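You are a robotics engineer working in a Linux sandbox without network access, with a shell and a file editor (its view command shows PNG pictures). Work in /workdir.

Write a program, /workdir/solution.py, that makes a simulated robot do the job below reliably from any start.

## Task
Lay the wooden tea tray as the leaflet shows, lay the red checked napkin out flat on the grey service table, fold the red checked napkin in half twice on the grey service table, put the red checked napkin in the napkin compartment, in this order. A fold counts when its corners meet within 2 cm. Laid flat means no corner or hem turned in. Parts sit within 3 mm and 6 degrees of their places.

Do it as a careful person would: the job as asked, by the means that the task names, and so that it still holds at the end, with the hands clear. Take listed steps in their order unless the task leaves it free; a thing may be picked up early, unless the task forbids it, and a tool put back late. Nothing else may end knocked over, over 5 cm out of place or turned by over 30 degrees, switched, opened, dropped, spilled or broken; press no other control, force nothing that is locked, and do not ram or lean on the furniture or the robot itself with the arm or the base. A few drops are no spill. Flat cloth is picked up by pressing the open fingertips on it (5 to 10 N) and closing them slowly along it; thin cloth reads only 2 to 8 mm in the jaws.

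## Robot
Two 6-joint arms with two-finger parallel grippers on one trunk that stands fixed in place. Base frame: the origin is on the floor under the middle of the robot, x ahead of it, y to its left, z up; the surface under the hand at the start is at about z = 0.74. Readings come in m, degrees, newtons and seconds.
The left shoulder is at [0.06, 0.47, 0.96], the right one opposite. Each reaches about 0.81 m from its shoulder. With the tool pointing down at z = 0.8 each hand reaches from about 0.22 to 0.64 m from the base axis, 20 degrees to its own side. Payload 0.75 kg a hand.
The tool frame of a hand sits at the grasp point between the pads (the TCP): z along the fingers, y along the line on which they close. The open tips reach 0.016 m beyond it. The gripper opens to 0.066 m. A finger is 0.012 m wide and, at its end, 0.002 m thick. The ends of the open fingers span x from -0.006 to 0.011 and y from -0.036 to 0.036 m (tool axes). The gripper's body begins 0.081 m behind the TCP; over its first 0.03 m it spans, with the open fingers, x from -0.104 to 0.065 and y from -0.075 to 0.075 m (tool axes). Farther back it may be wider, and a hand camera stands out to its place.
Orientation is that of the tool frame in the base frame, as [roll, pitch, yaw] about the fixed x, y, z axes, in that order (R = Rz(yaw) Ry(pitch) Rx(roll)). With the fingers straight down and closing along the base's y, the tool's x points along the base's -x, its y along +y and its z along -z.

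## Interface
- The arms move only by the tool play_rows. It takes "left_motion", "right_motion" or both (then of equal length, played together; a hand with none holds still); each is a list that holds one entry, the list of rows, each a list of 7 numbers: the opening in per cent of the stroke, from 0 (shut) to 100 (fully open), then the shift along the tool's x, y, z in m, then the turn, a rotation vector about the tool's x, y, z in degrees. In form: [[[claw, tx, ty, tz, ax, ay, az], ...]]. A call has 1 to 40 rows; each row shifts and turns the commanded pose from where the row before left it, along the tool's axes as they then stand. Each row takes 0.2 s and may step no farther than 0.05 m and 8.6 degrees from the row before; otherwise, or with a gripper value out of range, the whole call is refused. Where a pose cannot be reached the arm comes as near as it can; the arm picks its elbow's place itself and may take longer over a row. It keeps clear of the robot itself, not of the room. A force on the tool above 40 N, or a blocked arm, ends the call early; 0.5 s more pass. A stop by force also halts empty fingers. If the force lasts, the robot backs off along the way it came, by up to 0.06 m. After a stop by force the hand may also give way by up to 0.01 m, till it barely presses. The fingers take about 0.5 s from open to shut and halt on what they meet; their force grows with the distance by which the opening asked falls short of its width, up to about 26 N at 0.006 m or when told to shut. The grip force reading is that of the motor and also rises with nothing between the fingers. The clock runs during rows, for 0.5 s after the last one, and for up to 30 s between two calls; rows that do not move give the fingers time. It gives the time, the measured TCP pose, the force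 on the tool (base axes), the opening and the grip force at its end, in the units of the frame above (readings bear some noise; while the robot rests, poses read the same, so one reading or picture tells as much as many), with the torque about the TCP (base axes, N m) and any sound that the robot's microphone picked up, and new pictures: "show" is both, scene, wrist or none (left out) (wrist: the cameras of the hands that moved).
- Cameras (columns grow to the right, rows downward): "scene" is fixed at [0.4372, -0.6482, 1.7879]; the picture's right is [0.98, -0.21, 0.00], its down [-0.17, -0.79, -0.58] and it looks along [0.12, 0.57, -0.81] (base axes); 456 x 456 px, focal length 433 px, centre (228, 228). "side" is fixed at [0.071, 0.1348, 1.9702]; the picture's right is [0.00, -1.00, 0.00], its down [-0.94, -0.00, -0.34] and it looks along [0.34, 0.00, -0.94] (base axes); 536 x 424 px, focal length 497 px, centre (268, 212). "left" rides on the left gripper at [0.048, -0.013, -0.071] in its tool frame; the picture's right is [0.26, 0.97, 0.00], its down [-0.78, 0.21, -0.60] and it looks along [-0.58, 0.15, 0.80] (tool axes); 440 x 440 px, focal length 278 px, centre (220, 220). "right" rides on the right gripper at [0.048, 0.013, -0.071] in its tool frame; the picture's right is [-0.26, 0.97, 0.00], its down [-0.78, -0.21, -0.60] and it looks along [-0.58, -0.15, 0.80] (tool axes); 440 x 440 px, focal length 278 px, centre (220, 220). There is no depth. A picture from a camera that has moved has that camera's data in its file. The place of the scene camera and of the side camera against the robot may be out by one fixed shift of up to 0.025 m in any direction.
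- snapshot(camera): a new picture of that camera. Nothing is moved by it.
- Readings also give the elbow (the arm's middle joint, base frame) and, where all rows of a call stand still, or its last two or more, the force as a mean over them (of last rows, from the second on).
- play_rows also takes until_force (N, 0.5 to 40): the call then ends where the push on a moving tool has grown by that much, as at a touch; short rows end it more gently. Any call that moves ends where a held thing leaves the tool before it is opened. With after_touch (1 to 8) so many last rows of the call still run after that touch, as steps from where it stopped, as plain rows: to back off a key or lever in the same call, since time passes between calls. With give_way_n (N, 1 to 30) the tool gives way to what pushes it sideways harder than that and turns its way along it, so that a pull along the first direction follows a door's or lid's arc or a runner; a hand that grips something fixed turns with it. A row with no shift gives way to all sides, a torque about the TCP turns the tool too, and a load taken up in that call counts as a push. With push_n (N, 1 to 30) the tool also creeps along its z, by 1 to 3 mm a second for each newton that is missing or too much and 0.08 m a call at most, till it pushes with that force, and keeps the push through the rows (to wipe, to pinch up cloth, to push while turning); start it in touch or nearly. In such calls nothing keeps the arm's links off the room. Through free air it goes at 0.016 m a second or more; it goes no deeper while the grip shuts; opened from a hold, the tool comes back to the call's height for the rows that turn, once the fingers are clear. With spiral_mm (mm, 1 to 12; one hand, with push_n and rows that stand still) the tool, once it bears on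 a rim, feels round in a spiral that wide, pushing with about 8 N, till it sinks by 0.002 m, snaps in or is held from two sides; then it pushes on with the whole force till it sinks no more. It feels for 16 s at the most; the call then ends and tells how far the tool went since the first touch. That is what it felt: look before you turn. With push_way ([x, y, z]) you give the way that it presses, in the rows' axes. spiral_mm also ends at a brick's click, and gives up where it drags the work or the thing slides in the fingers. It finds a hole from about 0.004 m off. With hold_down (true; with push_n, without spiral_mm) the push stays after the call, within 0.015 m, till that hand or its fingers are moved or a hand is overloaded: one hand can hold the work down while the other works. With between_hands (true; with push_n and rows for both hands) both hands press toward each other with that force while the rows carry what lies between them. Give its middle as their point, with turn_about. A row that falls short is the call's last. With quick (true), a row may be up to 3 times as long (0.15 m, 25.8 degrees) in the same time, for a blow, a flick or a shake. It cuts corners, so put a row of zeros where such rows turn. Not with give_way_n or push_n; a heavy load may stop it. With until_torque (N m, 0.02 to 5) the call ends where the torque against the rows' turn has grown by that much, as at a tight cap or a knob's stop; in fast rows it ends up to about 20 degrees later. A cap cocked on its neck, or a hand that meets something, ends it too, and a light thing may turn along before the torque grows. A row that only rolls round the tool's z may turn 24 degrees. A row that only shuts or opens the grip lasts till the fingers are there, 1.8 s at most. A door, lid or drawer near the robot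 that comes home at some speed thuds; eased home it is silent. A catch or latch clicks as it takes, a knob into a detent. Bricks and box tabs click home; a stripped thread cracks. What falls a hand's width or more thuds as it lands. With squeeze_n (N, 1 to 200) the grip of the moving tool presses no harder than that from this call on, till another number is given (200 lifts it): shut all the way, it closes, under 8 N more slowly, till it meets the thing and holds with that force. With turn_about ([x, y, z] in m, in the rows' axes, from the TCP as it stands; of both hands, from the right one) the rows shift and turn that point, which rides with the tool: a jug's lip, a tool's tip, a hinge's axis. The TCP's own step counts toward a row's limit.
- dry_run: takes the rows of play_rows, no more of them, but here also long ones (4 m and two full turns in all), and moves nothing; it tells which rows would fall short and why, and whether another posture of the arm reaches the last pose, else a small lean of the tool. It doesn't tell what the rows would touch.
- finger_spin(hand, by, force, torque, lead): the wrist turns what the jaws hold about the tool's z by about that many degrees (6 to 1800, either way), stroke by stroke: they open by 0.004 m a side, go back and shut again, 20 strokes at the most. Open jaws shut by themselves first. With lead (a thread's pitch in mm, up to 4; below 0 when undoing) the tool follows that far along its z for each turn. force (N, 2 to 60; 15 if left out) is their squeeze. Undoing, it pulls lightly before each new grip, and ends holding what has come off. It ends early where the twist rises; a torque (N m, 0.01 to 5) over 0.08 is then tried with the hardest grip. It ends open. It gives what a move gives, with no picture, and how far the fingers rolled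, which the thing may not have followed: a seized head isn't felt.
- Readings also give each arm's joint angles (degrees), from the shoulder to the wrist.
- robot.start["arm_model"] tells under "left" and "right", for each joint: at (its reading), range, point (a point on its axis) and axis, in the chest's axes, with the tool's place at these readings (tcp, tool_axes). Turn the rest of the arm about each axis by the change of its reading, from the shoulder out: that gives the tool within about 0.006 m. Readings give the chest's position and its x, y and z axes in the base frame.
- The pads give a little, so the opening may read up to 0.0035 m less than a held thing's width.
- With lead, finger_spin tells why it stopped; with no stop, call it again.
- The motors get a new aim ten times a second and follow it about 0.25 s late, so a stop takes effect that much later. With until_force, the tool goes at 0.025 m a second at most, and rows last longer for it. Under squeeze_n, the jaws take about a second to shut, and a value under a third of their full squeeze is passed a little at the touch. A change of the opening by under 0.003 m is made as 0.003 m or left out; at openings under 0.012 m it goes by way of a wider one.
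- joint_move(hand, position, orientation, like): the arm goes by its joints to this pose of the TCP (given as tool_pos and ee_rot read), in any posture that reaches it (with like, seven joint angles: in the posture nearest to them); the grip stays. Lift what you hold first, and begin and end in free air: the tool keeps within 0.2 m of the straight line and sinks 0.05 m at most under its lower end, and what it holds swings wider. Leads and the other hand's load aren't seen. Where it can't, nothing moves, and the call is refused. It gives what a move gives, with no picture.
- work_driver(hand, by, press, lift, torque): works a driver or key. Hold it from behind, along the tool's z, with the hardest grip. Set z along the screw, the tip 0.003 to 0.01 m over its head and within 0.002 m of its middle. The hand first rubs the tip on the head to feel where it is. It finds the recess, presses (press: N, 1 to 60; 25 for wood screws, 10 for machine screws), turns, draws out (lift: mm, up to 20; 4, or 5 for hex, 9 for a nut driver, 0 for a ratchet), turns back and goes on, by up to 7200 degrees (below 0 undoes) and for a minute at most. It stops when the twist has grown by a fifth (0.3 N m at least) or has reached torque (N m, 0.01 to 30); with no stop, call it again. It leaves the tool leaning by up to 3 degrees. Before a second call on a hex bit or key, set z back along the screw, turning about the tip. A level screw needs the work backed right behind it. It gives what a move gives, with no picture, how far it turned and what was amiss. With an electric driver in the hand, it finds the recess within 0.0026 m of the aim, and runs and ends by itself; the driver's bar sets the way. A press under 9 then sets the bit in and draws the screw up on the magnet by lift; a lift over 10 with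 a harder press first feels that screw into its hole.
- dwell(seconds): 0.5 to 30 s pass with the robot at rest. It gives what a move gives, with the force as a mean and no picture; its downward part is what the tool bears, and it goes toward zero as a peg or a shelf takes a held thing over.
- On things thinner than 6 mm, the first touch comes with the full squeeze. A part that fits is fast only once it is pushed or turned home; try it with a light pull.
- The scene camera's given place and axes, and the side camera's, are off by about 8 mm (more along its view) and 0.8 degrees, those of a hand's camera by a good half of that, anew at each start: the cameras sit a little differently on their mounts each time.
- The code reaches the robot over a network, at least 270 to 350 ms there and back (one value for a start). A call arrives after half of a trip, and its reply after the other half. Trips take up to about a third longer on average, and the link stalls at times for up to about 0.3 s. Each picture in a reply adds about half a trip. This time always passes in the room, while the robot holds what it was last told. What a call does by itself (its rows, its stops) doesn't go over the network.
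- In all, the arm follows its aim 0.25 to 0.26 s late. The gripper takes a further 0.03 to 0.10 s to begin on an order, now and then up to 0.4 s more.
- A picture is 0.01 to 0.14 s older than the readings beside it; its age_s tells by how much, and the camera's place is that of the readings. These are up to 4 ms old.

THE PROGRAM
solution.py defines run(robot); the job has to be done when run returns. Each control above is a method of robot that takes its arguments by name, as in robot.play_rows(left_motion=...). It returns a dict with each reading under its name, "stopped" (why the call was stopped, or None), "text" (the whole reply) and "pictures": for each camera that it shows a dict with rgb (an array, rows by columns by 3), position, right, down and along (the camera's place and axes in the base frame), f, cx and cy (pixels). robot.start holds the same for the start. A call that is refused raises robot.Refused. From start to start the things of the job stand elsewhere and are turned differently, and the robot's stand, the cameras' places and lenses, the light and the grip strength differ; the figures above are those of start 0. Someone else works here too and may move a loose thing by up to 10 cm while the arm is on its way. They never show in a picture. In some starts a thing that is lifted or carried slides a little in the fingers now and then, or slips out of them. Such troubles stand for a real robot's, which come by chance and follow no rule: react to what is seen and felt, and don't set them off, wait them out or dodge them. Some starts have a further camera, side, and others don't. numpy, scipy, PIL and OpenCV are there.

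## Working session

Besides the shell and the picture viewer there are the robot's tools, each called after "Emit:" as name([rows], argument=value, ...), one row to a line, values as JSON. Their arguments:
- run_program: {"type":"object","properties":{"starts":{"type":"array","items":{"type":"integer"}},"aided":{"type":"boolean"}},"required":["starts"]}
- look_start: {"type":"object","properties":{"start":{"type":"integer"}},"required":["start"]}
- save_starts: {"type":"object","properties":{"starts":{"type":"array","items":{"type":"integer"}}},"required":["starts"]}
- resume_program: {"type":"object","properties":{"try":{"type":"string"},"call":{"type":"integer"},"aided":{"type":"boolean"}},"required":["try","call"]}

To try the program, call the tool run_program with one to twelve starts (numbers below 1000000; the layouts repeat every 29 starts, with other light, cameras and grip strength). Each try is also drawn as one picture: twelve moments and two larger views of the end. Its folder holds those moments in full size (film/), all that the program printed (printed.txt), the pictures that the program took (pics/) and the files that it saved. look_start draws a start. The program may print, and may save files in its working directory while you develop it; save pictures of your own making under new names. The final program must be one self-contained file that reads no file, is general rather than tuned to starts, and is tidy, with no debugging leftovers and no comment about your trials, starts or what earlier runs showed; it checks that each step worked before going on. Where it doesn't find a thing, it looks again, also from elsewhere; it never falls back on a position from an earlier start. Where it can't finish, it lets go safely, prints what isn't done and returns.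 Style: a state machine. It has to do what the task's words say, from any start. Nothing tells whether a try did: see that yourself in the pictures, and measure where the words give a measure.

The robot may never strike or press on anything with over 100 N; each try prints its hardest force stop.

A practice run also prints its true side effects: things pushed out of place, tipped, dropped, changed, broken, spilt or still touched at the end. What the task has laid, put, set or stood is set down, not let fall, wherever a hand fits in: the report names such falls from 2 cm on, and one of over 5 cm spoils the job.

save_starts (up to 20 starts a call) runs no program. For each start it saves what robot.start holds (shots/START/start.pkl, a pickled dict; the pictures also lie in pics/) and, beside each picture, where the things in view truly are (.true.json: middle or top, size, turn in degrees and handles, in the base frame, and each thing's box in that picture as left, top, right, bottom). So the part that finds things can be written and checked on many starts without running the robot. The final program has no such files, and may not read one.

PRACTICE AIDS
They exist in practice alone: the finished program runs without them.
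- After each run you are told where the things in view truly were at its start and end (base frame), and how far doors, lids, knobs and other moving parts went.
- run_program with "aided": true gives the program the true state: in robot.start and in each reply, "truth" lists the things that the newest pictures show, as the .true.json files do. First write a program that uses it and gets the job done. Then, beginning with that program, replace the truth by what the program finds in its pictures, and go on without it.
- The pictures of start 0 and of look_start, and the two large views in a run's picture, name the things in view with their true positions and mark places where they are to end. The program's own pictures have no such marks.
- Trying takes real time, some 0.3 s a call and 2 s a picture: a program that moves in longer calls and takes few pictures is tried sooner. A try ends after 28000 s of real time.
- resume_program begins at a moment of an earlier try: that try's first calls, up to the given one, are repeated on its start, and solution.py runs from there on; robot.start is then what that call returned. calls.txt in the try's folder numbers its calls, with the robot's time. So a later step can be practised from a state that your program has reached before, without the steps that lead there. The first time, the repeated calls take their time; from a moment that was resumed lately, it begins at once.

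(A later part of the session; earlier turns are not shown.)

```bash
cd /workdir/dev; cat src/y_job.py; cat build.py; cat n1.py f1.py x47.py
```

```text
# ---------------------------------------------------------------- the job as a state machine

HOME = {"left": Pose(np.array([0.33, 0.40, 1.08]), turn([0, 15, 0]) @ DOWN),
        "right": Pose(np.array([0.30, -0.33, 1.05]), turn([0, 12, 0]) @ DOWN)}
TRAY_VIEWS = {"right": [(0.28, 0, 60), (0.22, 20, 20), (0.22, 0, -25), (0.28, 0, -70)],
              "left": [(0.36, 35, -60), (0.42, 20, 0), (0.34, 35, 60), (0.30, 40, 125)]}
TRAY_SEARCH = ((0.45, -0.25), (0.45, -0.45), (0.45, -0.05))


def survey_tray(rig):
    """Finds the tray, and with it the true places of the hand cameras and the arms' joint offsets."""
    survey, mounts = Survey(rig), {hand: [] for hand in HANDS}

    def sight(hand, near, span):
        arm = rig[hand]
        mounts[hand].append(locate_camera(rig.views[hand].picture, arm.given_mount, FULL_OPENING))
        arm.mount = max(mounts[hand], key=lambda found: found[1])[0]
        view = arm.view(rig.views[hand].picture)
        fit = fit_tray(view, spot_tray(view, near, span))
        if fit.support > 0.8 and fit.seen > 0.3:
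            survey.note(hand, view, fit, 0 if survey.marks else survey.new_mark(fit.pose))
            survey.calibrate()

    rig.follow({hand: [HOME[hand]] for hand in HANDS}, opening=FULL_OPENING, step=0.04, rest=1, show=True)
    sight("right", at_height(TRAY_SEARCH[0], TABLE_Z), 0.25)
    for spot in TRAY_SEARCH:
        if not survey.marks:
            rig.travel("right", viewpoint(rig["right"], at_height(spot, TABLE_Z), 0.34), rest=1, show=True)
            sight("right", at_height(spot, TABLE_Z), 0.25)
    if not survey.marks:
        raise Trouble("the tray is not in sight")
    for hand, views in TRAY_VIEWS.items():
        for distance, lean, roll in views:
            pose = viewpoint(rig[hand], survey.marks[0]([0.05, 0, 0.01]), distance, lean, roll)
            if pose:
                rig.travel(hand, pose, rest=1, show=True)
                sight(hand, survey.marks[0].p, 0.08)
        rig.go(hand, rig[hand].pose.raised(0.04), PARKED[hand], step=0.04)
    if min(sum(seen[0] == hand for seen in survey.sightings) for hand in HANDS) < 2:
        raise Trouble("too few clear pictures of the tray")
    return survey


class Job:
    """Each state is a method that does one step, checks it, and names the state that follows."""

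    def __init__(self, robot):
        self.rig = Rig(robot)
        self.waiter = self.folder = self.cloth = self.recess = None
        self.corrections, self.steps_done, self.turn_due = Counter(), 0, 0.0

    @property
    def part(self):
        return next((part for part in (POT, INFUSER, FILLED_POT, LID, CUP) if part not in self.waiter.laid), None)

    def find_tray(self):
        self.waiter = Waiter(survey_tray(self.rig))
        self.folder = Folder(self.rig, self.waiter.room)
        self.rig.robot.note(cal={h:(self.rig[h].offsets,self.rig[h].shift,self.rig[h].mount.p,self.rig[h].mount.R) for h in HANDS},tray=(self.waiter.room.tray.p,self.waiter.room.tray.R))  # DEV
        return "find_parts"

    def find_parts(self):
        self.rig.robot.tag='survey parts'  # DEV
        missing = self.waiter.search(part for part in PARTS if part not in self.waiter.laid)
        if self.cloth is None:
            return "free_parts"
        if self.part in missing:
            raise Trouble(f"the {self.part.name} is not in sight")
        return "next_part"

    def free_parts(self):
        """A napkin that lies against one of the tea things, or may be hiding one, is drawn aside first."""
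        self.cloth, found = self.folder.survey(), self.waiter.room.parts
        print('  gaps',*['%.0f'%(1000*self.cloth.gap_to(pose.p)) for pose in self.waiter.room.parts.values()])  # DEV
        in_the_way = len(found) < len(PARTS) or any(self.cloth.gap_to(pose.p) < 0.024 for pose in found.values())
        return "lay_flat" if in_the_way else "next_part"

    def next_part(self):
        if self.part is None:
            return "recalibrate"
        if self.part is FILLED_POT:
            parts = self.waiter.room.parts
            parts[FILLED_POT] = parts.pop(POT, None) or parts[FILLED_POT]
            parts.pop(INFUSER, None)
            return "check_part"
        if self.part not in self.waiter.room.parts:
            return "find_parts"
        near_right = norm(level(self.waiter.room.parts[self.part].p - SHOULDERS["right"])) < 0.64
        return "place_part" if near_right else "hand_over"

    def hand_over(self):
        self.rig.park("right")
        self.waiter.hand_over(self.part)
        return "place_part"

    def place_part(self):
        self.rig.park("left")
        self.waiter.move("right", self.part, self.waiter.place_of(self.part), precise=True)
        return "check_part"

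    def check_part(self):
        part = self.part
        if part in (INFUSER, LID):
            miss = 0.0 if self.waiter.is_seated(part) else np.inf
        else:
            miss = self.waiter.miss_of(part)
        if miss < min(0.45 + 0.05 * self.corrections[part], 1.0):
            self.waiter.laid.append(part)
            return "next_part"
        self.corrections[part] += 1
        if self.corrections[part] > 12 or (part is FILLED_POT and miss == np.inf):
            raise Trouble(f"the {part.name} won't come into its place")
        return "nudge_pot" if part is FILLED_POT or (part is POT and miss < 3.5) else "next_part"

    def nudge_pot(self):
        self.waiter.nudge_pot(self.part)
        return "check_part"

    def recalibrate(self):
        """Both cameras have now seen the same things in the middle of the table, which ties the arms together."""
        self.steps_done = 1
        survey, room = self.waiter.survey, self.waiter.room
        since = survey.marks[0].inverse() @ room.tray
        room.tray = survey.calibrate() @ since
        self.rig.robot.note(cal2={h:(self.rig[h].offsets,self.rig[h].shift,self.rig[h].mount.p,self.rig[h].mount.R) for h in HANDS},tray2=(room.tray.p,room.tray.R))  # DEV
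        return "check_flat"

    def check_flat(self):
        self.cloth = self.folder.survey()
        if not self.folder.lies_flat(self.cloth) and self.corrections["flat"] < 4:
            self.corrections["flat"] += 1
            return "lay_flat"
        del self.corrections["flat"]
        if self.part:
            return "find_parts"
        if self.cloth.area < 0.9 * NAPKIN_SIDE ** 2:
            raise Trouble("the napkin doesn't lie flat")
        self.steps_done = 2
        return "fold_once"

    def lay_flat(self):
        self.folder.square_up(self.cloth)
        return "check_flat"

    def fold_once(self):
        self.folder.fold_once(self.cloth)
        return "check_first_fold"

    def check_first_fold(self):
        self.cloth = self.folder.survey()
        if self.cloth.area > 0.85 * NAPKIN_SIDE ** 2:
            return "check_flat"
        if not self.cloth.is_folded(1):
            raise Trouble("the napkin doesn't lie folded in half")
        return "fold_again"

    def fold_again(self):
        self.corrections["second fold"] += 1
        self.folder.fold_again(self.cloth, choosy=self.corrections["second fold"] <= 1)
        return "check_second_fold"

    def check_second_fold(self):
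        self.cloth = self.folder.inspect("left", self.folder.near)
        if self.cloth.is_folded(1):
            return "check_first_fold"
        if not self.cloth.is_folded(2):
            raise Trouble("the napkin doesn't lie folded twice")
        self.steps_done, self.turn_due = 3, 90 - self.cloth.yaw
        self.rig.park("left")
        self.waiter.follow_tray(self.waiter.look_at("right", self.waiter.room.tray([0.03, 0, 0.01]), 0.28))
        return "turn_napkin"

    def turn_napkin(self):
        self.corrections["turn"] += 1
        self.folder.wheel(self.cloth, self.turn_due)
        return "check_turn"

    def check_turn(self):
        """The spine is to face the tray."""
        self.cloth = self.folder.inspect("right", self.folder.near)
        self.turn_due = -self.cloth.yaw
        if abs(self.turn_due) > 12 and self.corrections["turn"] < 4:
            return "turn_napkin"
        return "even_on_table" if self.uneven("table", 0.012) else "take_napkin"

    def uneven(self, where, allowed):
        """Whether the top layer's corner lies too far back from the others, and may be drawn out once more."""
        self.recess = self.cloth.recess()
        print('  recess',mm(self.recess[:2]))  # DEV
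        self.corrections[where] += 1
        return norm(self.recess) > allowed and self.corrections[where] <= 3

    def even_on_table(self):
        self.folder.draw_top_layer("left", self.cloth, self.recess)
        return "check_turn"

    def take_napkin(self):
        self.folder.take_spine(self.cloth)
        return "stow_napkin"

    def stow_napkin(self):
        self.folder.draw_in()
        return "check_napkin"

    def check_napkin(self):
        self.cloth = self.folder.inspect("right", self.folder.near, TABLE_Z + TRAY_FLOOR)
        print('  in box',mm((self.cloth.centre-self.waiter.room.tray(COMPARTMENT))[:2]),'tray',mm((self.rig.robot.truth['wooden tea tray']['centre']-self.waiter.room.tray.p)[:2]) if 'wooden tea tray' in self.rig.robot.truth else '')  # DEV
        beyond = np.abs(self.waiter.room.tray.inverse()(self.cloth.rim) - COMPARTMENT)[:, :2] - COMPARTMENT_HALF
        print('  beyond',mm(beyond.max(0)),'folded',self.cloth.is_folded(2))  # DEV
        if beyond.min(0)[1] > 0:
            return "check_turn"
        if beyond.max() > 0.02 or not self.cloth.is_folded(2):
            raise Trouble("the napkin doesn't lie folded in its compartment")
        self.steps_done = 4
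        return "even_in_tray" if self.uneven("tray", 0.011) else "finish"

    def even_in_tray(self):
        self.folder.draw_top_layer("right", self.cloth, self.recess)
        return "check_napkin"

    def finish(self):
        for hand in HANDS:
            self.rig.park(hand)
        return "done"

    def let_go(self):
        """Opens both hands where they are and lifts them clear."""
        for hand in HANDS:
            arm = self.rig[hand]
            if arm.pose.p[2] < TRAVEL_HEIGHT:
                self.rig.grip([hand], min(max(arm.claw, arm.opening + 0.016), FULL_OPENING), 2)
                self.rig.go(hand, Pose(at_height(arm.pose.p, TRAVEL_HEIGHT), arm.pose.R), step=0.015)


AFTER_TROUBLE = {"find_parts": "check_part", "hand_over": "find_parts", "place_part": "find_parts",
                 "nudge_pot": "check_part", "lay_flat": "check_flat", "fold_once": "check_first_fold",
                 "fold_again": "check_first_fold", "turn_napkin": "check_turn", "take_napkin": "check_turn",
                 "even_on_table": "check_turn", "stow_napkin": "check_napkin", "even_in_tray": "check_napkin"}
STEPS = ("lay the tea tray", "lay the napkin out flat", "fold the napkin twice", "put the napkin in its compartment")


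def run(robot):
    job, state, troubles = Job(robot), "find_tray", Counter()
    state=DEV.begin(job)  # DEV
    while state != "done":
        state=DEV.enter(job,state)  # DEV
        try:
            state = getattr(job, state)()
        except (Trouble, robot.Refused) as trouble:
            print(f"{state}: {trouble}")
            job.let_go()
            troubles[state] += 1
            if troubles[state] > (2 if state.startswith("check") else 5):
                state = "done" if state == "finish" else "finish"
            else:
                state = AFTER_TROUBLE.get(state, state)
    print("Not done: " + "; ".join(STEPS[job.steps_done:]) if job.steps_done < len(STEPS) else "Done.")
"""build.py [dev [extra.py]] : joins src/*.py into ../solution.py"""
import glob,sys,re
s=''.join(open(f).read() for f in sorted(glob.glob('/workdir/dev/src/*.py')))
if len(sys.argv)>1:
    if len(sys.argv)>2: s+='\n\n'+open(sys.argv[2]).read()
    s+="\n\nimport sys; sys.path.insert(0,'/workdir/dev')\nfrom harness import wrap as hwrap\nnp.set_printoptions(precision=3,suppress=True,linewidth=200)\nrun=hwrap(run)\n"
else: s=''.join(l for l in s.splitlines(True) if '# DEV' not in l)
open('/workdir/solution.py','w').write(s); print(len(s.splitlines()),'lines')
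exec(open('/workdir/dev/dv.py').read())
DEV.napkin_only=True; DEV.verbose=False
DEV.trace=True
exec(open('/workdir/dev/dv.py').read())
DEV.napkin_only=False; DEV.verbose=True
exec(open('/workdir/dev/dv.py').read())
DEV.napkin_only=True; DEV.verbose=False; DEV.trace=False
_un=Job.uneven
Job.uneven=lambda self,where,allowed:_un(self,where,allowed-.003)
```

```bash
cd /workdir/dev; cat src/k_cloth.py src/g_folding.py src/f_napkin.py; cat dv.py
```

```text
# ---------------------------------------------------------------- pressing and pinching cloth

THINNEST_HOLD = 0.0007


def platform_gap(pose):
    centres, radii = hand_balls(pose, 0.0)
    beyond = np.maximum(centres[:, [0, 2]] - [PLATFORM_FRONT, PLATFORM_TOP], 0)
    return np.min(np.linalg.norm(beyond, axis=1) - radii)


def at_ease(hand, *poses):
    """Whether the arm takes these poses well inside its reach, and clear of the robot's platform."""
    return all(within_reach(hand, pose) and np.all(joints_of(hand, pose)[[2, 4]] > (33, 22))
               and platform_gap(pose) > 0.01 for pose in poses)


def gap_between(poses):
    """How near the two hands and forearms come to each other."""
    balls = []
    for hand in HANDS:
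        waist, elevation = joints_of(hand, poses[hand])[:2]
        elbow = SHOULDERS[hand] + UPPER_ARM * (spin(waist) @ turn([0, -elevation, 0]))[:, 0]
        centres, radii = hand_balls(poses[hand], 0.024)
        balls.append((np.r_[centres, np.linspace(centres[len(HAND_BALLS) - 1], elbow, 8)], np.r_[radii, 8 * [0.035]]))
    (left, left_radii), (right, right_radii) = balls
    return np.min(np.linalg.norm(left[:, None] - right, axis=2) - left_radii[:, None] - right_radii)


def reaching(hand, point, axes):
    """The finger ends at a point, with the hand tipped from these axes no more than the arm's reach demands."""
    hinge = np.cross(unit(level(point - SHOULDERS[hand])), UP)
    poses = [Pose(point - tipped @ TIP, tipped)
             for tipped in (turn(hinge * angle) @ axes for angle in sorted(range(-60, 61, 2), key=abs))]
    return next((pose for pose in poses if within_reach(hand, pose)), poses[0])


@dataclass
class Span:
    """Both hands on one line over the table, the left one ahead along its bearing, the jaws closing across it."""
    centre: np.ndarray
    bearing: float
    length: float
    leans: tuple
    cameras_inward: tuple = (False, False)

    def outward(self, hand):
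        return heading(self.bearing) * (1 if hand == "left" else -1)

    def end(self, hand, height=0.0):
        return at_height(self.centre + self.length / 2 * self.outward(hand), TABLE_Z + height)

    def through(self, left, right):
        return replace(self, centre=(left + right) / 2, bearing=bearing(left - right), length=norm(level(left - right)))

    def upright(self, hand, height=0.0):
        """A hand's pose at its end of the line, with both fingertips equally high."""
        index, outward = HANDS.index(hand), self.outward(hand)
        lean = self.leans[index]
        return standing_on(self.end(hand, height), facing(bearing(outward), -lean) if self.cameras_inward[index]
                           else facing(bearing(-outward), lean))

    def pose(self, hand, height, roll=0.0):
        """The same, rolled about the line as nearly by the given angle as the arm allows."""
        def allowed(pose):
            joints = joints_of(hand, pose)
            return within_reach(hand, pose) and platform_gap(pose) > 0.014 and joints[4] > 24 and abs(joints[5]) < 150

        upright = self.upright(hand, height)
        rolled = [upright.turned(turn(angle * heading(self.bearing)), self.end(hand, height))
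                  for angle in sorted(range(-60, 61), key=lambda angle: abs(angle - roll))]
        return next(chain(filter(allowed, rolled), (pose for pose in rolled if within_reach(hand, pose))), upright)

    def poses(self, height):
        return {hand: self.pose(hand, height) for hand in HANDS}

    def leaning(self):
        """The same span with the least leans that keep the hands in reach and apart."""
        for leans in sorted(product(range(-20, 21, 2), range(8, 45, 2)), key=lambda pair: np.hypot(pair[0] - 4, pair[1])):
            tried = replace(self, leans=leans)
            poses = {hand: tried.upright(hand) for hand in HANDS}
            if all(at_ease(hand, pose, pose.raised(0.055)) for hand, pose in poses.items()) and gap_between(poses) > 0.014:
                return tried
        raise Trouble("the hands can't both get at the napkin")


def toe_of(arm):
    return arm.pose(toe(arm.pose.R))


def fingertip_heights(arm):
    return toe_of(arm)[2] + arm.pose.R[2, 1] * arm.opening * np.array([-0.5, 0.5])


def finger_slope(arm):
    return np.degrees(arm.pose.R[2, 1])


def press_down(rig, goals, push):
    """Sets the fingertips on the cloth; gives the options that keep them pressed on it."""
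    rig.settle({hand: goal.raised(0.014) for hand, goal in goals.items()}, within=0.0015, tries=2)
    paths = {}
    for hand, goal in goals.items():
        outward = unit(level(goal.p - SHOULDERS[hand]))
        braced = goal.turned(turn(0.8 * np.cross(UP, outward)), goal(TIP))
        paths[hand] = [goal.raised(0.006), braced.shifted(-0.003 * outward - 0.004 * UP)]
    rig.follow(paths, step=0.005, rest=1)
    pressed = {"push_n": push, "push_way": unit(sum(-goal.R[2] for goal in goals.values())).tolist()}
    rig.play({hand: 3 * [still(rig[hand].claw)] for hand in goals}, **pressed)
    return pressed


def land(rig, goals, push, across, miss, allowed):
    """Presses the hands down, and again a little aside, till each misses its line by no more than is allowed."""
    aims = dict(goals)
    for tries_left in (3, 2, 1, 0):
        pressed = press_down(rig, aims, push)
        misses = {hand: miss(hand) for hand in goals}
        print('   land',*['%.1f'%(1000*m) for m in misses.values()])  # DEV
        if not tries_left or all(abs(misses[hand]) < allowed[hand] for hand in goals):
            break
        aims = {hand: aims[hand].shifted(-0.7 * np.clip(misses[hand], -0.005, 0.005) * across) for hand in goals}
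        rig.follow({hand: [rig[hand].pose.raised(0.014)] for hand in goals}, step=0.01)
    balance(rig, goals, pressed)
    return pressed


def rock(rig, angles, pressed):
    rows = {}
    for hand, angle in angles.items():
        axes, rest = rig[hand].pose.R, still(rig[hand].claw)
        roll = axes.T @ unit(np.cross(axes[:, 1], UP)) * angle
        rows[hand] = [[rest[0], *(toe(axes) - turn(roll) @ toe(axes)), *roll], rest, rest]
    rig.play(rows, **pressed)


def balance(rig, hands, pressed):
    """Rocks the pressed hands onto one fingertip and then the other, and levels them so that both bear."""
    heights = {hand: [] for hand in hands}
    for finger, slope in enumerate((1.8, -1.8)):
        rock(rig, {hand: slope - finger_slope(rig[hand]) for hand in hands}, pressed)
        for hand in hands:
            heights[hand].append(fingertip_heights(rig[hand])[finger])
    level_at = {hand: np.clip(np.degrees(np.diff(heights[hand])[0] / rig[hand].opening), -1.3, 1.3) for hand in hands}
    for attempt in range(3):
        errors = {hand: level_at[hand] - finger_slope(rig[hand]) for hand in hands}
        if max(map(abs, errors.values())) < 0.15:
            break
        rock(rig, {hand: (error + 0.15 * np.sign(error) * (attempt == 0 or error < 0)) * (abs(error) >= 0.15)
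                   for hand, error in errors.items()}, pressed)


def gather(rig, hands, pressed, pinned=np.zeros(3)):
    """Shuts the pressed fingers slowly; the finger on the `pinned` side, if one is given, stays where it is."""
    rows = {}
    for hand in hands:
        widths, toward = np.r_[np.linspace(rig[hand].claw, 0.0125, 8), 0.004, 0.004], rig[hand].pose.R.T @ pinned
        rows[hand] = [[100 * after / FULL_OPENING * (after > 0.01), *toward * (before - after) / 2, 0, 0, 0]
                      for before, after in zip(widths, widths[1:])]
        rig[hand].direction[1] = -1
    rig.play(rows, **pressed)
    if max(rig[hand].opening for hand in hands) > 0.0055:
        rig.grip(hands, 0.0, 2, **pressed)


def spread(rig, hands, pressed):
    """Undoes a pinch: the fingers open on the cloth, drawing it flat again, and are lifted off."""
    rig.grip(hands, 0.014, 1, **pressed)
    rig.grip(hands, 0.06, 7, **pressed)
    rig.follow({hand: [rig[hand].pose.raised(height) for height in (0.02, 0.12)] for hand in hands}, step=0.015)


# ---------------------------------------------------------------- hands on the table

def facing(forward, lean):
    """Tool axes with the camera behind, the fingers leaning forward, and the jaws closing across that."""
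    return spin(forward) @ turn([0, -lean, 0]) @ DOWN


def toe(axes):
    """The point between the finger ends that meets the table first, in the tool frame."""
    return TIP - [0.005 * np.clip(axes[2, 0] / 0.1, -1, 1), 0, 0]


def standing_on(point, axes):
    return Pose(point - axes @ toe(axes), axes)


# ---------------------------------------------------------------- seeing the napkin

NAPKIN_SIDE, STRIPE_WIDTH = 0.322, 0.008
FIRST_STRIPES = (0.043, 0.037)      # from the top layer's hemmed edge, and from its other loose edge


def disc(radius):
    size = 2 * int(round(radius)) + 1
    return cv2.getStructuringElement(cv2.MORPH_ELLIPSE, (size, size))


def largest_patch(mask):
    labels, count = ndimage.label(mask)
    if count == 0:
        return mask.astype(bool)
    return labels == 1 + np.argmax(np.bincount(labels.ravel())[1:])


def log_colours(view, points):
    smooth, pixels = np.log(cv2.GaussianBlur(view.rgb.astype(np.float32), (0, 0), 0.8) + 4), view.project(points)
    return np.dstack([sample(smooth[..., k], pixels) for k in range(3)])


def red_and_pale(view, plan, clear):
    """Two maps over a plan, each 1 at its threshold: the napkin's red checks, and its pale stripes and hem."""
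    colour = log_colours(view, plan.points)
    r, g, b = np.moveaxis(colour, 2, 0)
    rough = ((r - g) - 1.5 * np.maximum(g - b, 0) > 0.3) & clear
    gap = plan.cell * ndimage.distance_transform_edt(~(rough | ((r - b > 0.35) & clear)))
    around = (gap > 0.015) & (gap < 0.05) & clear
    table = np.median(colour[around], 0) if around.any() else np.full(3, np.median(g))
    r, g, b = np.moveaxis(colour - table, 2, 0)
    return ((r - g) - 2 * np.maximum(g - b, 0)) / 0.35, (r + (r - g) - 2 * np.maximum(g - b - 0.1, 0)) / 0.35


class Cloth:
    """The napkin's footprint on a level plane round a point, put together from one or more pictures.

    What is pale counts as its hem up to a given distance from the red checks.
    """

    def __init__(self, views, near, span=0.36, z=TABLE_Z + 0.001, hem=0.02):
        self.plan = plan = Plan(near[:2] - span, near[:2] + span, 0.0015, z)
        self.views = views
        weight, red, pale = 1e-6, 0.0, 0.0
        for view in views:
            sight, clear = plan.points - view.camera.p, plan.laid(view, view.clear) > 0.99
            share = clear * (-sight[..., 2] / np.sum(sight ** 2, -1) ** 1.5) ** 2
            maps = np.clip(red_and_pale(view, plan, clear), -1, 2)
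            weight, red, pale = weight + share, red + share * maps[0], pale + share * maps[1]
        self.seen, self.red, self.pale = weight > 1e-3, red / weight, pale / weight
        checks = cv2.morphologyEx((self.red > 1).astype(np.uint8), cv2.MORPH_OPEN, disc(1))
        core = largest_patch(cv2.morphologyEx(checks, cv2.MORPH_CLOSE, disc(7)))
        border = (ndimage.distance_transform_edt(~core) < hem / plan.cell) & (self.pale > 1)
        whole = cv2.morphologyEx((core | border).astype(np.uint8), cv2.MORPH_CLOSE, disc(2))
        self.mask = ndimage.binary_fill_holes(largest_patch(cv2.morphologyEx(whole, cv2.MORPH_OPEN, disc(2))))
        self.area = self.mask.sum() * plan.cell ** 2
        if self.area < 0.001:
            raise Trouble("the napkin is not in sight")
        contour = max(cv2.findContours(self.mask.astype(np.uint8), cv2.RETR_EXTERNAL, cv2.CHAIN_APPROX_NONE)[0], key=len)
        self.rim = plan.at(contour[:, 0, ::-1])
        middle, _, angle = cv2.minAreaRect(self.rim[:, :2].astype(np.float32))
        self.centre, self.yaw = at_height(middle, TABLE_Z), wrap(angle, 90)
        self.size = np.ptp(self.rim @ spin(self.yaw), axis=0)[:2]
        self.corners = np.array([self.corner(self.yaw + diagonal) for diagonal in (45, 135, 225, 315)])
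        self.hidden = ndimage.binary_dilation(~self.seen, iterations=3)[tuple(contour[:, 0, ::-1].T)]

    @property
    def pose(self):
        """The middle of its corners, and the turn of its sides."""
        sides = np.roll(self.corners, -1, 0) - self.corners
        askew = [wrap(bearing(side) - self.yaw, 90) for side in sides]
        return Pose(at_height(self.corners.mean(0), TABLE_Z), spin(self.yaw + np.median(askew)))

    @property
    def sides(self):
        """The lengths of its left, near, right and far sides."""
        return np.linalg.norm(np.roll(self.corners, -1, 0) - self.corners, axis=1)

    def is_folded(self, times):
        """Whether it has the area and the outline of the napkin folded in half so many times."""
        ideal = NAPKIN_SIDE / np.array([2, times])
        return self.area < 1.2 * ideal.prod() and np.abs(np.sort(self.size) - ideal - 0.005).max() < 0.025

    def gap_to(self, point):
        return -cv2.pointPolygonTest(self.rim[:, :2].astype(np.float32), tuple(map(float, point[:2])), True)

    def corner(self, diagonal):
        """Where the two stretches of the rim meet that run up to its farthest point along a bearing."""
        tip = self.rim[np.argmax(self.rim @ heading(diagonal))]
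        away = self.rim - tip
        distance, side = np.linalg.norm(away, axis=1), away @ heading(diagonal + 90)
        normals, offsets = [], []
        for sign in (1, -1):
            points = self.rim[(distance > 0.008) & (distance < 0.05) & (sign * side > 0), :2]
            if len(points) < 5:
                return tip
            normal = np.linalg.svd(points - points.mean(0), full_matrices=False)[2][1]
            normals.append(normal)
            offsets.append(normal @ points.mean(0))
        crossing = at_height(np.linalg.lstsq(np.array(normals), np.array(offsets), rcond=None)[0], tip[2])
        return crossing if norm(crossing - tip) < 0.01 else tip

    def edge(self, start, way, breadth=0.025):
        """How far the cloth reaches from a point along a direction, and how wide a red strip runs along it there.

        The strip is the lower of two layers, showing beyond the pale hem of the upper one.
        """
        steps = np.arange(-0.08, 0.4, 0.0005)
        across = np.linspace(-breadth, breadth, 21)[:, None, None] * np.cross(UP, way)
        cells = self.plan.cells(start + steps[:, None] * way + across)[..., ::-1]
        inside = sample(self.mask.astype(np.float32), cells) > 0.5
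        lines, last = np.arange(len(cells)), np.max(np.arange(len(steps)) * inside, 1)
        beyond = cells[lines, np.minimum(last + 10, len(steps) - 1)]
        lines = lines[(last > 50) & (sample(self.seen.astype(np.float32), beyond) > 0.99)]
        if len(lines) < 4:
            raise Trouble("an edge of the napkin is hidden")
        inward = np.median(sample(self.red, cells[lines[:, None], last[lines, None] - np.arange(6, 50)]), 0)
        hem = inward < 0.6 * np.maximum.accumulate(np.maximum(inward, 1.5))
        return float(np.median(steps[last[lines]])), 0.0005 * (6 + np.argmax(np.r_[hem, True]))

    def recess(self):
        """Twice folded, with its loose corners far left: the way from the top layer's corner to the outermost ones.

        The top layer's edges hardly show against the cloth under them, so they are reckoned from its stripes.
        """
        corner, ways, steps = self.corners[0], heading(self.yaw + np.array([0, 90])), np.arange(-0.025, 0.03, 0.0005)
        points = corner - 0.003 * UP + steps[:, None, None] * ways[0] + steps[:, None] * ways[1]
        view = max(self.views, key=lambda view: view.sees(points).mean())
        patch = log_colours(view, points)
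        ground = np.median(patch[:50, 66:86], (0, 1))
        r, g, b = np.moveaxis(patch - ground, 2, 0)
        cloth = (r - g > 0.3) | (b - g > 0.25 if ground[0] - ground[2] > 0.3 else r > 0.2)
        cloth = largest_patch(cv2.morphologyEx(cloth.astype(np.uint8), cv2.MORPH_OPEN, disc(2)))
        reaches = [np.max(steps[rows.any(1)], initial=steps[0]) for rows in (cloth[:, 20:], cloth[20:].T)]
        return sum(way * (0.011 - side * stripe_beside(view, corner + (reach - inset - 0.011) * way, -other,
                                                       (0.016, 0.034), 0.017, corner[2])[0])
                   for way, other, side, reach, inset in zip(ways, ways[::-1], (1, -1), reaches, FIRST_STRIPES))


def stripe_beside(view, point, way, band, window=0.019, z=TABLE_Z + 0.002):
    """How far left of a line the nearest pale stripe runs, over a stretch of that line, and how plain it is."""
    step, half = 0.00025, 16
    offsets = np.arange(-window - 2 * half * step, window + (2 * half + 0.5) * step, step)
    pixels = view.project(at_height(point, z) + offsets[:, None] * np.cross(UP, way)
                          + np.linspace(*band, 9)[:, None, None] * way)
    colour = np.log(view.rgb.astype(np.float32) + 4)
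    pale, clear = sample(colour[..., 1] - colour[..., 0], pixels), sample(view.clear, pixels) > 0.99
    profile = np.where(clear.any(0), (pale * clear).sum(0) / np.maximum(clear.sum(0), 1), np.median(pale))
    score = np.convolve(profile, np.repeat([-1, 1, 1, -1], half) / (2 * half), "valid")
    return offsets[2 * half + np.argmax(score[:-1])], score.max()
import os,re,glob,pickle,sys
MOCK=os.getcwd()=='/tmp/mock'
def start_no():
    m=re.search(r'start(\d+)',os.getcwd()); return int(m.group(1)) if m else int(sys.argv[1])
def mm(v): return ','.join(str(int(round(x*1000))) for x in v)
class DEV:
    redone=0; want_redo=0; u=0
    napkin_only=False; verbose=True
    @staticmethod
    def begin(job):
        if not DEV.napkin_only: return 'find_tray'
        r=job.rig.robot; tray=stored_calibration(job.rig); S=Survey(job.rig); S.marks=[tray]; job.waiter=Waiter(S); job.folder=Folder(job.rig,job.waiter.room)
        for part,n in zip(PARTS,('small steel teapot','tea infuser','teapot lid','clay cup')):
            if n in r.truth: job.waiter.room.parts[part]=Pose(at_height(r.truth[n]['centre'],TABLE_Z))
        job.waiter.laid=[POT,INFUSER,FILLED_POT,LID,CUP]
        job.rig.follow({h:[HOME[h]] for h in HANDS},opening=FULL_OPENING,step=.045)
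        return 'check_flat'
    @staticmethod
    def enter(job,state):
        r=job.rig.robot; r.tag=state
        if state=='check_second_fold': DEV.u=90
        if state=='take_napkin': DEV.u=180
        if DEV.verbose: print('STATE',state,'t %.0f'%r.last['time'],'n',r.n)
        return state
    @staticmethod
    def seen(f,cloth,n):
        r=f.rig.robot; N=r.truth.get('red checked napkin')
        s='  saw%d c %s yaw %.0f size %s sides %s area %.3f hid %.2f'%(n,mm(cloth.centre[:2]),cloth.yaw,mm(cloth.size),mm(cloth.sides),cloth.area/NAPKIN_SIDE**2,cloth.hidden.mean())
        if N: s+=' | '+DEV.truth(r)
        print(s)
    @staticmethod
    def truth(r):
        N=r.truth['red checked napkin']; C=np.array(N['own_corners']); d=np.linalg.norm(C[:,None]-C,axis=2); P=C@spin(-DEV.u).T
        s='T c %s top %d open %s '%(mm(N['centre'][:2]),round(N['top_z']*1000-740),N['lies_open'])
        if d[0,3]<.2: s+='%s | %s'%(mm((P[0]-P[3])[:2]),mm((P[1]-P[2])[:2]))
        else: s+='sides '+mm([d[k,k-1] for k in range(4)])
        if d[0,1]<.2: s+=' | %s MAX %d'%(mm((P[2]-P[3])[:2]),round(d.max()*1000))
        return s
    @staticmethod
    def say(f,tag):
        r=f.rig.robot; r.tag=tag; r.snapshot(camera='scene')
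        if r.truth: print('  ',tag,DEV.truth(r))
    @staticmethod
    def shut(f,span):
        if span.length<.2: t=f.rig.robot.tag; f.rig.robot.tag='shut2'; f.rig.robot.snapshot(camera='left'); f.rig.robot.tag=t
    @staticmethod
    def lifted(f,span):
        if span.length<.2: t=f.rig.robot.tag; f.rig.robot.tag='lift2'; f.rig.robot.snapshot(camera='right'); f.rig.robot.tag=t
    deeper=(); trace=False
    @staticmethod
    def provoke(span,far,first):
        return span.through(span.end('left'),span.end('right')+.009*far) if first and start_no() in DEV.deeper else span
    @staticmethod
    def redo(span):
        if span.length<.2 and DEV.redone<DEV.want_redo: DEV.redone+=1; return True
def stored_calibration(rig):
    for f in sorted(glob.glob(f'/workdir/runs/*_start{start_no()}/log.pkl'))[::-1]:
        try: n=[e['notes'] for e in pickle.load(open(f,'rb')) if isinstance(e,dict) and 'cal' in e.get('notes',{})][-1]
        except Exception: continue
        n2=[e['notes'] for e in pickle.load(open(f,'rb')) if isinstance(e,dict) and 'cal2' in e.get('notes',{})]
        for h in HANDS: a=rig[h]; a.offsets,a.shift,p,R=n['cal'][h]; a.mount=Pose(p,R)
        if n2: n={'cal':n2[-1]['cal2'],'tray':n2[-1]['tray2']}
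        for h in HANDS: a=rig[h]; a.offsets,a.shift,p,R=n['cal'][h]; a.mount=Pose(p,R)
        rig.robot.note(cal=n['cal'],tray=n['tray'],cal2=n['cal'],tray2=n['tray']); return Pose(*n['tray'])
    raise Trouble('no calibration')
```

```bash
cd /workdir/dev; cat src/a_base.py src/d_arms.py; cat t_all.py t_w2.py t_w.py
```

```text
"""Lays the tea tray, folds the napkin twice and puts it in its compartment.

Lengths are in metres and angles in degrees, in the robot's base frame unless said otherwise.
"""
from collections import Counter
from contextlib import suppress
from dataclasses import dataclass, field, replace
from itertools import chain, product

import cv2
import numpy as np
from scipy import ndimage
from scipy.optimize import least_squares
from scipy.spatial.transform import Rotation

HANDS = ("left", "right")
OTHER = dict(zip(HANDS, reversed(HANDS)))
UP = np.array([0.0, 0.0, 1.0])
TABLE_Z = 0.74


class Trouble(Exception):
    """A step did not work out; the state machine decides what follows."""


# ---------------------------------------------------------------- geometry

def turn(vector):
    return Rotation.from_rotvec(vector, degrees=True).as_matrix()


def turn_vector(matrix):
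    return Rotation.from_matrix(matrix).as_rotvec(degrees=True)


def spin(angle):
    return turn(angle * UP)


def norm(vector):
    return float(np.linalg.norm(vector))


def unit(vector):
    return vector / np.maximum(np.linalg.norm(vector, axis=-1, keepdims=True), 1e-12)


def wrap(angle, period=360.0):
    return (angle + period / 2) % period - period / 2


def bearing(vector):
    return float(np.degrees(np.arctan2(vector[1], vector[0])))


def heading(angle):
    a = np.radians(angle)
    return np.stack([np.cos(a), np.sin(a), 0 * a], -1)


def at_height(point, z):
    return np.array([point[0], point[1], z])


def level(vector):
    return at_height(vector, 0.0)


def tilt_between(a, b):
    """The shortest turn that takes direction a to direction b, as a rotation vector."""
    axis = np.cross(a, b)
    return unit(axis) * np.degrees(np.arctan2(norm(axis), a @ b))


@dataclass
class Pose:
    p: np.ndarray
    R: np.ndarray = field(default_factory=lambda: np.eye(3))

    def __matmul__(self, other):
        return Pose(self.p + self.R @ other.p, self.R @ other.R)

    def __call__(self, points):
        return self.p + np.asarray(points) @ self.R.T

    def inverse(self):
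        return Pose(-self.R.T @ self.p, self.R.T)

    def shifted(self, by):
        return Pose(self.p + by, self.R)

    def raised(self, by):
        return self.shifted(by * UP)

    def turned(self, R, about):
        return Pose(about + R @ (self.p - about), R @ self.R)


def upright(pose):
    return Pose(pose.p, spin(bearing(pose.R[:, 0])))


# ---------------------------------------------------------------- the arms

UPPER_ARM, FOREARM, HAND_LENGTH = 0.3059, 0.3, 0.2
SHOULDERS = {"left": np.array([0.06, 0.47, 0.96]), "right": np.array([0.06, -0.47, 0.96])}
DOWN = np.diag([-1.0, 1.0, -1.0])
TRAVEL_HEIGHT = TABLE_Z + 0.135
PARKED = {"left": Pose(np.array([0.32, 0.42, 0.96]), DOWN), "right": Pose(np.array([0.30, -0.40, 0.96]), DOWN)}
ROW_LIMITS = (0.0495, 8.5)
TOOL_IN_WRIST = np.array([[0.0, 0.0, 1.0], [0.0, 1.0, 0.0], [-1.0, 0.0, 0.0]])


def joints_of(hand, pose):
    """Waist, upper arm elevation, elbow bend, forearm roll, wrist pitch and wrist roll for a tool pose."""
    wrist = pose.p - HAND_LENGTH * pose.R[:, 2] - SHOULDERS[hand]
    span = min(norm(wrist), UPPER_ARM + FOREARM - 1e-4)
    elevation = np.degrees(np.arcsin(unit(wrist)[2])
                           + np.arccos((UPPER_ARM ** 2 + span ** 2 - FOREARM ** 2) / (2 * UPPER_ARM * span)))
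    bend = np.degrees(np.arccos((span ** 2 - UPPER_ARM ** 2 - FOREARM ** 2) / (2 * UPPER_ARM * FOREARM)))
    forearm = spin(bearing(wrist)) @ turn([0, bend - elevation, 0])
    wrist_angles = Rotation.from_matrix(forearm.T @ pose.R @ TOOL_IN_WRIST.T).as_euler("XYX", degrees=True)
    return np.r_[bearing(wrist), elevation, bend, wrist_angles]


def pose_of(hand, joints):
    waist, elevation, bend = joints[:3]
    upper = spin(waist) @ turn([0, -elevation, 0])
    forearm = upper @ turn([0, bend, 0])
    R = forearm @ Rotation.from_euler("XYX", joints[3:], degrees=True).as_matrix() @ TOOL_IN_WRIST
    return Pose(SHOULDERS[hand] + UPPER_ARM * upper[:, 0] + FOREARM * forearm[:, 0] + HAND_LENGTH * R[:, 2], R)


def within_reach(hand, pose):
    """Whether the arm takes this pose with some room left in every joint."""
    waist, elevation, bend, roll, pitch, wrist_roll = joints_of(hand, pose)
    return (abs(waist) < 110 and 12 < elevation < 125 and 27 < bend < 150
            and abs(roll) < 100 and 18 < pitch < 119 and abs(wrist_roll) < 165)


def joint_lag(joints, direction):
    """How far the command has to lead the joints against sag and friction, by the way each last moved."""
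    lever = np.cos(np.radians(joints[1]))
    friction = np.array([0.1, 0.39 + 0.55 * lever, 0.34, 0.15, 0.17, 0.1])
    return np.array([0, lever, 0, 0, 0, 0]) + friction * direction


def hand_axes(hand, point, lean=0.0, roll=0.0):
    """Fingers down, leaning away from the shoulder towards a point, rolled about their own axis."""
    return spin(bearing(point - SHOULDERS[hand])) @ turn([0, -lean, 0]) @ spin(roll) @ DOWN


def between(hand, start, end, share):
    """A pose on the straight way between two; wide turns go the way round that the wrist allows."""
    point, change = start.p + share * (end.p - start.p), turn_vector(end.R @ start.R.T)
    first, last = joints_of(hand, start), joints_of(hand, end)
    if norm(change) > 60 or abs(last[5] - first[5]) > 120:
        return Pose(point, pose_of(hand, first + share * (last - first)).R)
    return Pose(point, turn(share * change) @ start.R)


def fine_enough(poses, step, angle):
    return all(norm(b.p - a.p) <= step and norm(turn_vector(b.R @ a.R.T)) <= angle for a, b in zip(poses, poses[1:]))


def still(opening):
    """A row that only sets the jaws."""
    return [100 * opening / FULL_OPENING] + 6 * [0]


class Arm:
    """One arm: its latest readings, its calibration and the state of its joints' friction."""

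    def __init__(self, hand, start):
        self.hand = hand
        self.offsets, self.shift = np.zeros(6), np.zeros(3)
        self.direction = np.zeros(6)
        self.claw = FULL_OPENING
        self.read(start)
        given = self.reading.inverse() @ View(start["pictures"][hand]).camera
        self.given_mount = self.mount = Pose(given.p, turn(turn_vector(given.R)))

    def read(self, reply):
        angles = Rotation.from_euler("xyz", reply[self.hand + "_ee_rot"], degrees=True)
        self.reading = Pose(np.array(reply[self.hand + "_tool_pos"], float), angles.as_matrix())
        self.opening = reply[self.hand + "_grip_width"]
        self.squeeze = reply[self.hand + "_finger_force"]
        self.force = np.array(reply[self.hand + "_wrist_force"], float)

    def pose_at(self, joints):
        return pose_of(self.hand, joints + self.offsets).shifted(self.shift)

    @property
    def pose(self):
        return self.pose_at(joints_of(self.hand, self.reading))

    def view(self, picture):
        view = View(picture, self.pose @ self.mount)
        hide_fingers(view, self.pose, self.opening)
        return view

    def rows(self, poses, opening):
        """The rows that take the tool through these true poses, and the joints' direction after each."""
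        joints, direction = joints_of(self.hand, self.reading), self.direction
        command = pose_of(self.hand, joints + joint_lag(joints, direction))
        rows, directions = [], []
        for pose in poses:
            wanted = joints_of(self.hand, pose.shifted(-self.shift)) - self.offsets
            direction, joints = np.clip(direction + (wanted - joints) / 0.06, -1, 1), wanted
            following = pose_of(self.hand, joints + joint_lag(joints, direction))
            step, command = command.inverse() @ following, following
            rows.append([100 * opening / FULL_OPENING, *step.p, *turn_vector(step.R)])
            directions.append(direction)
        return np.round(rows, 6), directions


class Rig:
    """The two arms and the calls that move them. Poses are true poses of the tool, by hand."""

    def __init__(self, robot):
        self.robot = robot
        self.arms = {hand: Arm(hand, robot.start) for hand in HANDS}
        self.views = {}

    def __getitem__(self, hand):
        return self.arms[hand]

    def play(self, rows, show=False, **options):
        """Plays rows by hand; gives the reason if the call was stopped."""
        motions = {hand + "_motion": [np.asarray(rows[hand], float).tolist()] for hand in rows}
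        reply = self.robot.play_rows(**motions, show="wrist" if show else "none", **options)
        for arm in self.arms.values():
            arm.read(reply)
        for hand in rows:
            self[hand].claw = rows[hand][-1][0] / 100 * FULL_OPENING
        self.views = {hand: self[hand].view(picture) for hand, picture in reply["pictures"].items()}
        return reply["stopped"]

    def plan_rows(self, paths, opening, step, rest, pace):
        poses = {hand: [self[hand].pose] for hand in paths}
        for leg in zip(*paths.values()):
            count = 1
            while True:
                legs = {hand: [between(hand, poses[hand][-1], end, share) for share in np.linspace(0, 1, count + 1)]
                        for hand, end in zip(paths, leg)}
                if count > 120 or all(fine_enough(part, pace * step, pace * 7) for part in legs.values()):
                    break
                count += 1 + count // 4
            for hand in paths:
                poses[hand] += legs[hand][1:]
        return {hand: self[hand].rows(route[1:] + rest * route[-1:], self[hand].claw if opening is None else opening)
                for hand, route in poses.items()}

    def follow(self, paths, opening=None, step=0.03, rest=0, show=False, **options):
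        """Takes the hands through their lists of poses in step with each other."""
        for pace in (1.0, 0.75, 0.5):
            plans = self.plan_rows(paths, opening, step, rest, pace)
            steps = np.concatenate([rows for rows, _ in plans.values()])[:, 1:].reshape(-1, 2, 3)
            if np.all(np.linalg.norm(steps, axis=2) < ROW_LIMITS):
                break
        total = len(steps) // len(paths)
        for part in np.array_split(np.arange(total), -(-total // 40)):
            stopped = self.play({hand: plans[hand][0][part] for hand in paths}, show and part[-1] == total - 1, **options)
            for hand in paths:
                self[hand].direction = plans[hand][1][part[-1]]
            if stopped:
                return stopped
        return None

    def go(self, hand, *poses, **options):
        return self.follow({hand: poses}, **options)

    def travel(self, hand, pose, **options):
        """Goes to a pose by a way that is high enough to pass over all that stands on the table."""
        ends = (self[hand].pose, pose)
        if norm(level(pose.p - ends[0].p)) > 0.02 or norm(turn_vector(pose.R @ ends[0].R.T)) > 10:
            ends = [end.raised(max(TRAVEL_HEIGHT - end.p[2], 0.0)) for end in ends]
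        stops = [stop for stop, same in zip(ends, (self[hand].pose, pose)) if stop.p[2] > same.p[2] + 0.002]
        stopped = self.go(hand, *stops, pose, step=0.04, **options)
        if stopped:
            raise Trouble(f"the {hand} hand was stopped on its way: {stopped}")

    def park(self, hand):
        if norm(self[hand].pose.p - PARKED[hand].p) > 0.03:
            self.travel(hand, PARKED[hand], opening=FULL_OPENING)

    def settle(self, goals, within=0.001, tries=5, **options):
        """Repeats a move until the readings agree with the goals."""
        for _ in range(tries):
            away = {hand: [goal] for hand, goal in goals.items() if norm(self[hand].pose.p - goal.p) > within
                    or norm(turn_vector(self[hand].pose.R @ goal.R.T)) > 500 * within}
            if not away or self.follow(away, rest=1, **options):
                return

    def grip(self, hands, opening, rows=3, **options):
        """Opens or shuts the fingers evenly over so many rows, with the hands at rest."""
        ramps = {hand: np.linspace(self[hand].claw, opening, rows + 1)[1:] for hand in hands}
        return self.play({hand: [still(width) for width in ramp] for hand, ramp in ramps.items()}, **options)

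    def look(self, hand):
        return self[hand].view(self.robot.snapshot(camera=hand)["pictures"][hand])
"""per start: F1 offsets, then a/b offsets (0,3,2,1) on table, after wheel, in tray"""
import sys,glob,pickle,numpy as np,re
from t_stage import *
def row(d):
    S=stages(d); out=open(d+'/out.txt').read(); r={}
    if 'check_first_fold' in S:
        L=pickle.load(open(d+'/log.pkl','rb'))
        N=[t for e in L if e['tag']=='check_first_fold' for t in e.get('truth',[]) if t['name']=='red checked napkin']
        N=[n for n in N if np.linalg.norm(np.subtract(n['own_corners'][0],n['own_corners'][3]))<.1]
        if N:
            C=1000*np.array(N[0]['own_corners'])[:,:2]; r['f1']=np.r_[C[0]-C[3],C[1]-C[2]]
    m=re.findall(r'end right reach \S+ strip (\S+)',out); r['strip']=float(m[-1]) if len(m)>1 else np.nan
    for k,t in (('table','check_second_fold'),('wheel','check_turn'),('s0','stow0'),('s1','stow1'),('s2','stow2'),('s3','stow3'),('s4','stow4'),('tray','check_napkin')):
        if t in S: r[k]=offs(S[t]); r[k+'m']=mx(S[t])
    return r
f=lambda v:' '.join('%3.0f'%x for x in v)
if __name__=='__main__':
    o=[0,3,2,1]
    for run in sys.argv[1:]:
        for d in sorted(glob.glob(f'/workdir/runs/{run}_start*')):
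            r=row(d); s=d[-12:].replace('_start','/')
            if 'f1' in r: s+=' F1 '+f(r['f1'])+' st %2.0f'%r['strip']
            for k in ('table','tray'):
                if k in r: s+=' | a '+f(r[k][o,0])+' b '+f(r[k][o,1])+' M%3.0f'%r[k+'m']
            s+=' | 0-1: '+f([r[k][0,0]-r[k][1,0] for k in ('table','wheel','s0','s1','s2','s3','s4','tray') if k in r])
            print(s)
import sys,glob,re
from t_all import *
R=[]
for run in sys.argv[1:]:
    for d in sorted(glob.glob(f'/workdir/runs/{run}_start*')):
        out=open(d+'/out.txt').read(); r=row(d)
        m=re.findall(r'held w (\d+) (\d+)',out); s=re.findall(r'shut w (\d+) (\d+)',out); al=re.findall(r'balanced (\S+) (\S+) along (\S+) (\S+) \((\S+), (\S+)\)',out)
        if 'table' not in r or not m or not al: continue
        R.append((int(m[-1][1]),int(m[-1][0]),s[-1],d[-12:].replace('_start','/'),r['strip'],al[-1],r['tablem'],r.get('traym',0),f(r['table'][[0,3,2,1],0]),f(r['f1'])))
for x in sorted(R): print('R%2d L%2d'%x[:2],'shut',*x[2],x[3],'st %2.0f'%x[4],'miss',*x[5][:2],'al',*x[5][2:4],'M %3.0f %3.0f'%x[6:8],'a',x[8],'F1',x[9])
from common import *
import sys
ims=[];lab=[]
for a in sys.argv[1:]:
    d,t,c,k=a.split(':'); L=readlog(d.replace('/','_start')); es=[e for e in L if e['tag']==t and c in e['pictures']]
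    for j in k.split(','):
        im=es[int(j)]['pictures'][c]['rgb']; ims.append(np.clip(im*(110/max(im.mean(),40))**.7,0,255).astype(np.uint8)); lab.append(f'{d} {t} {j}')
sheet(ims,3,'/workdir/view/a.png',lab)
```

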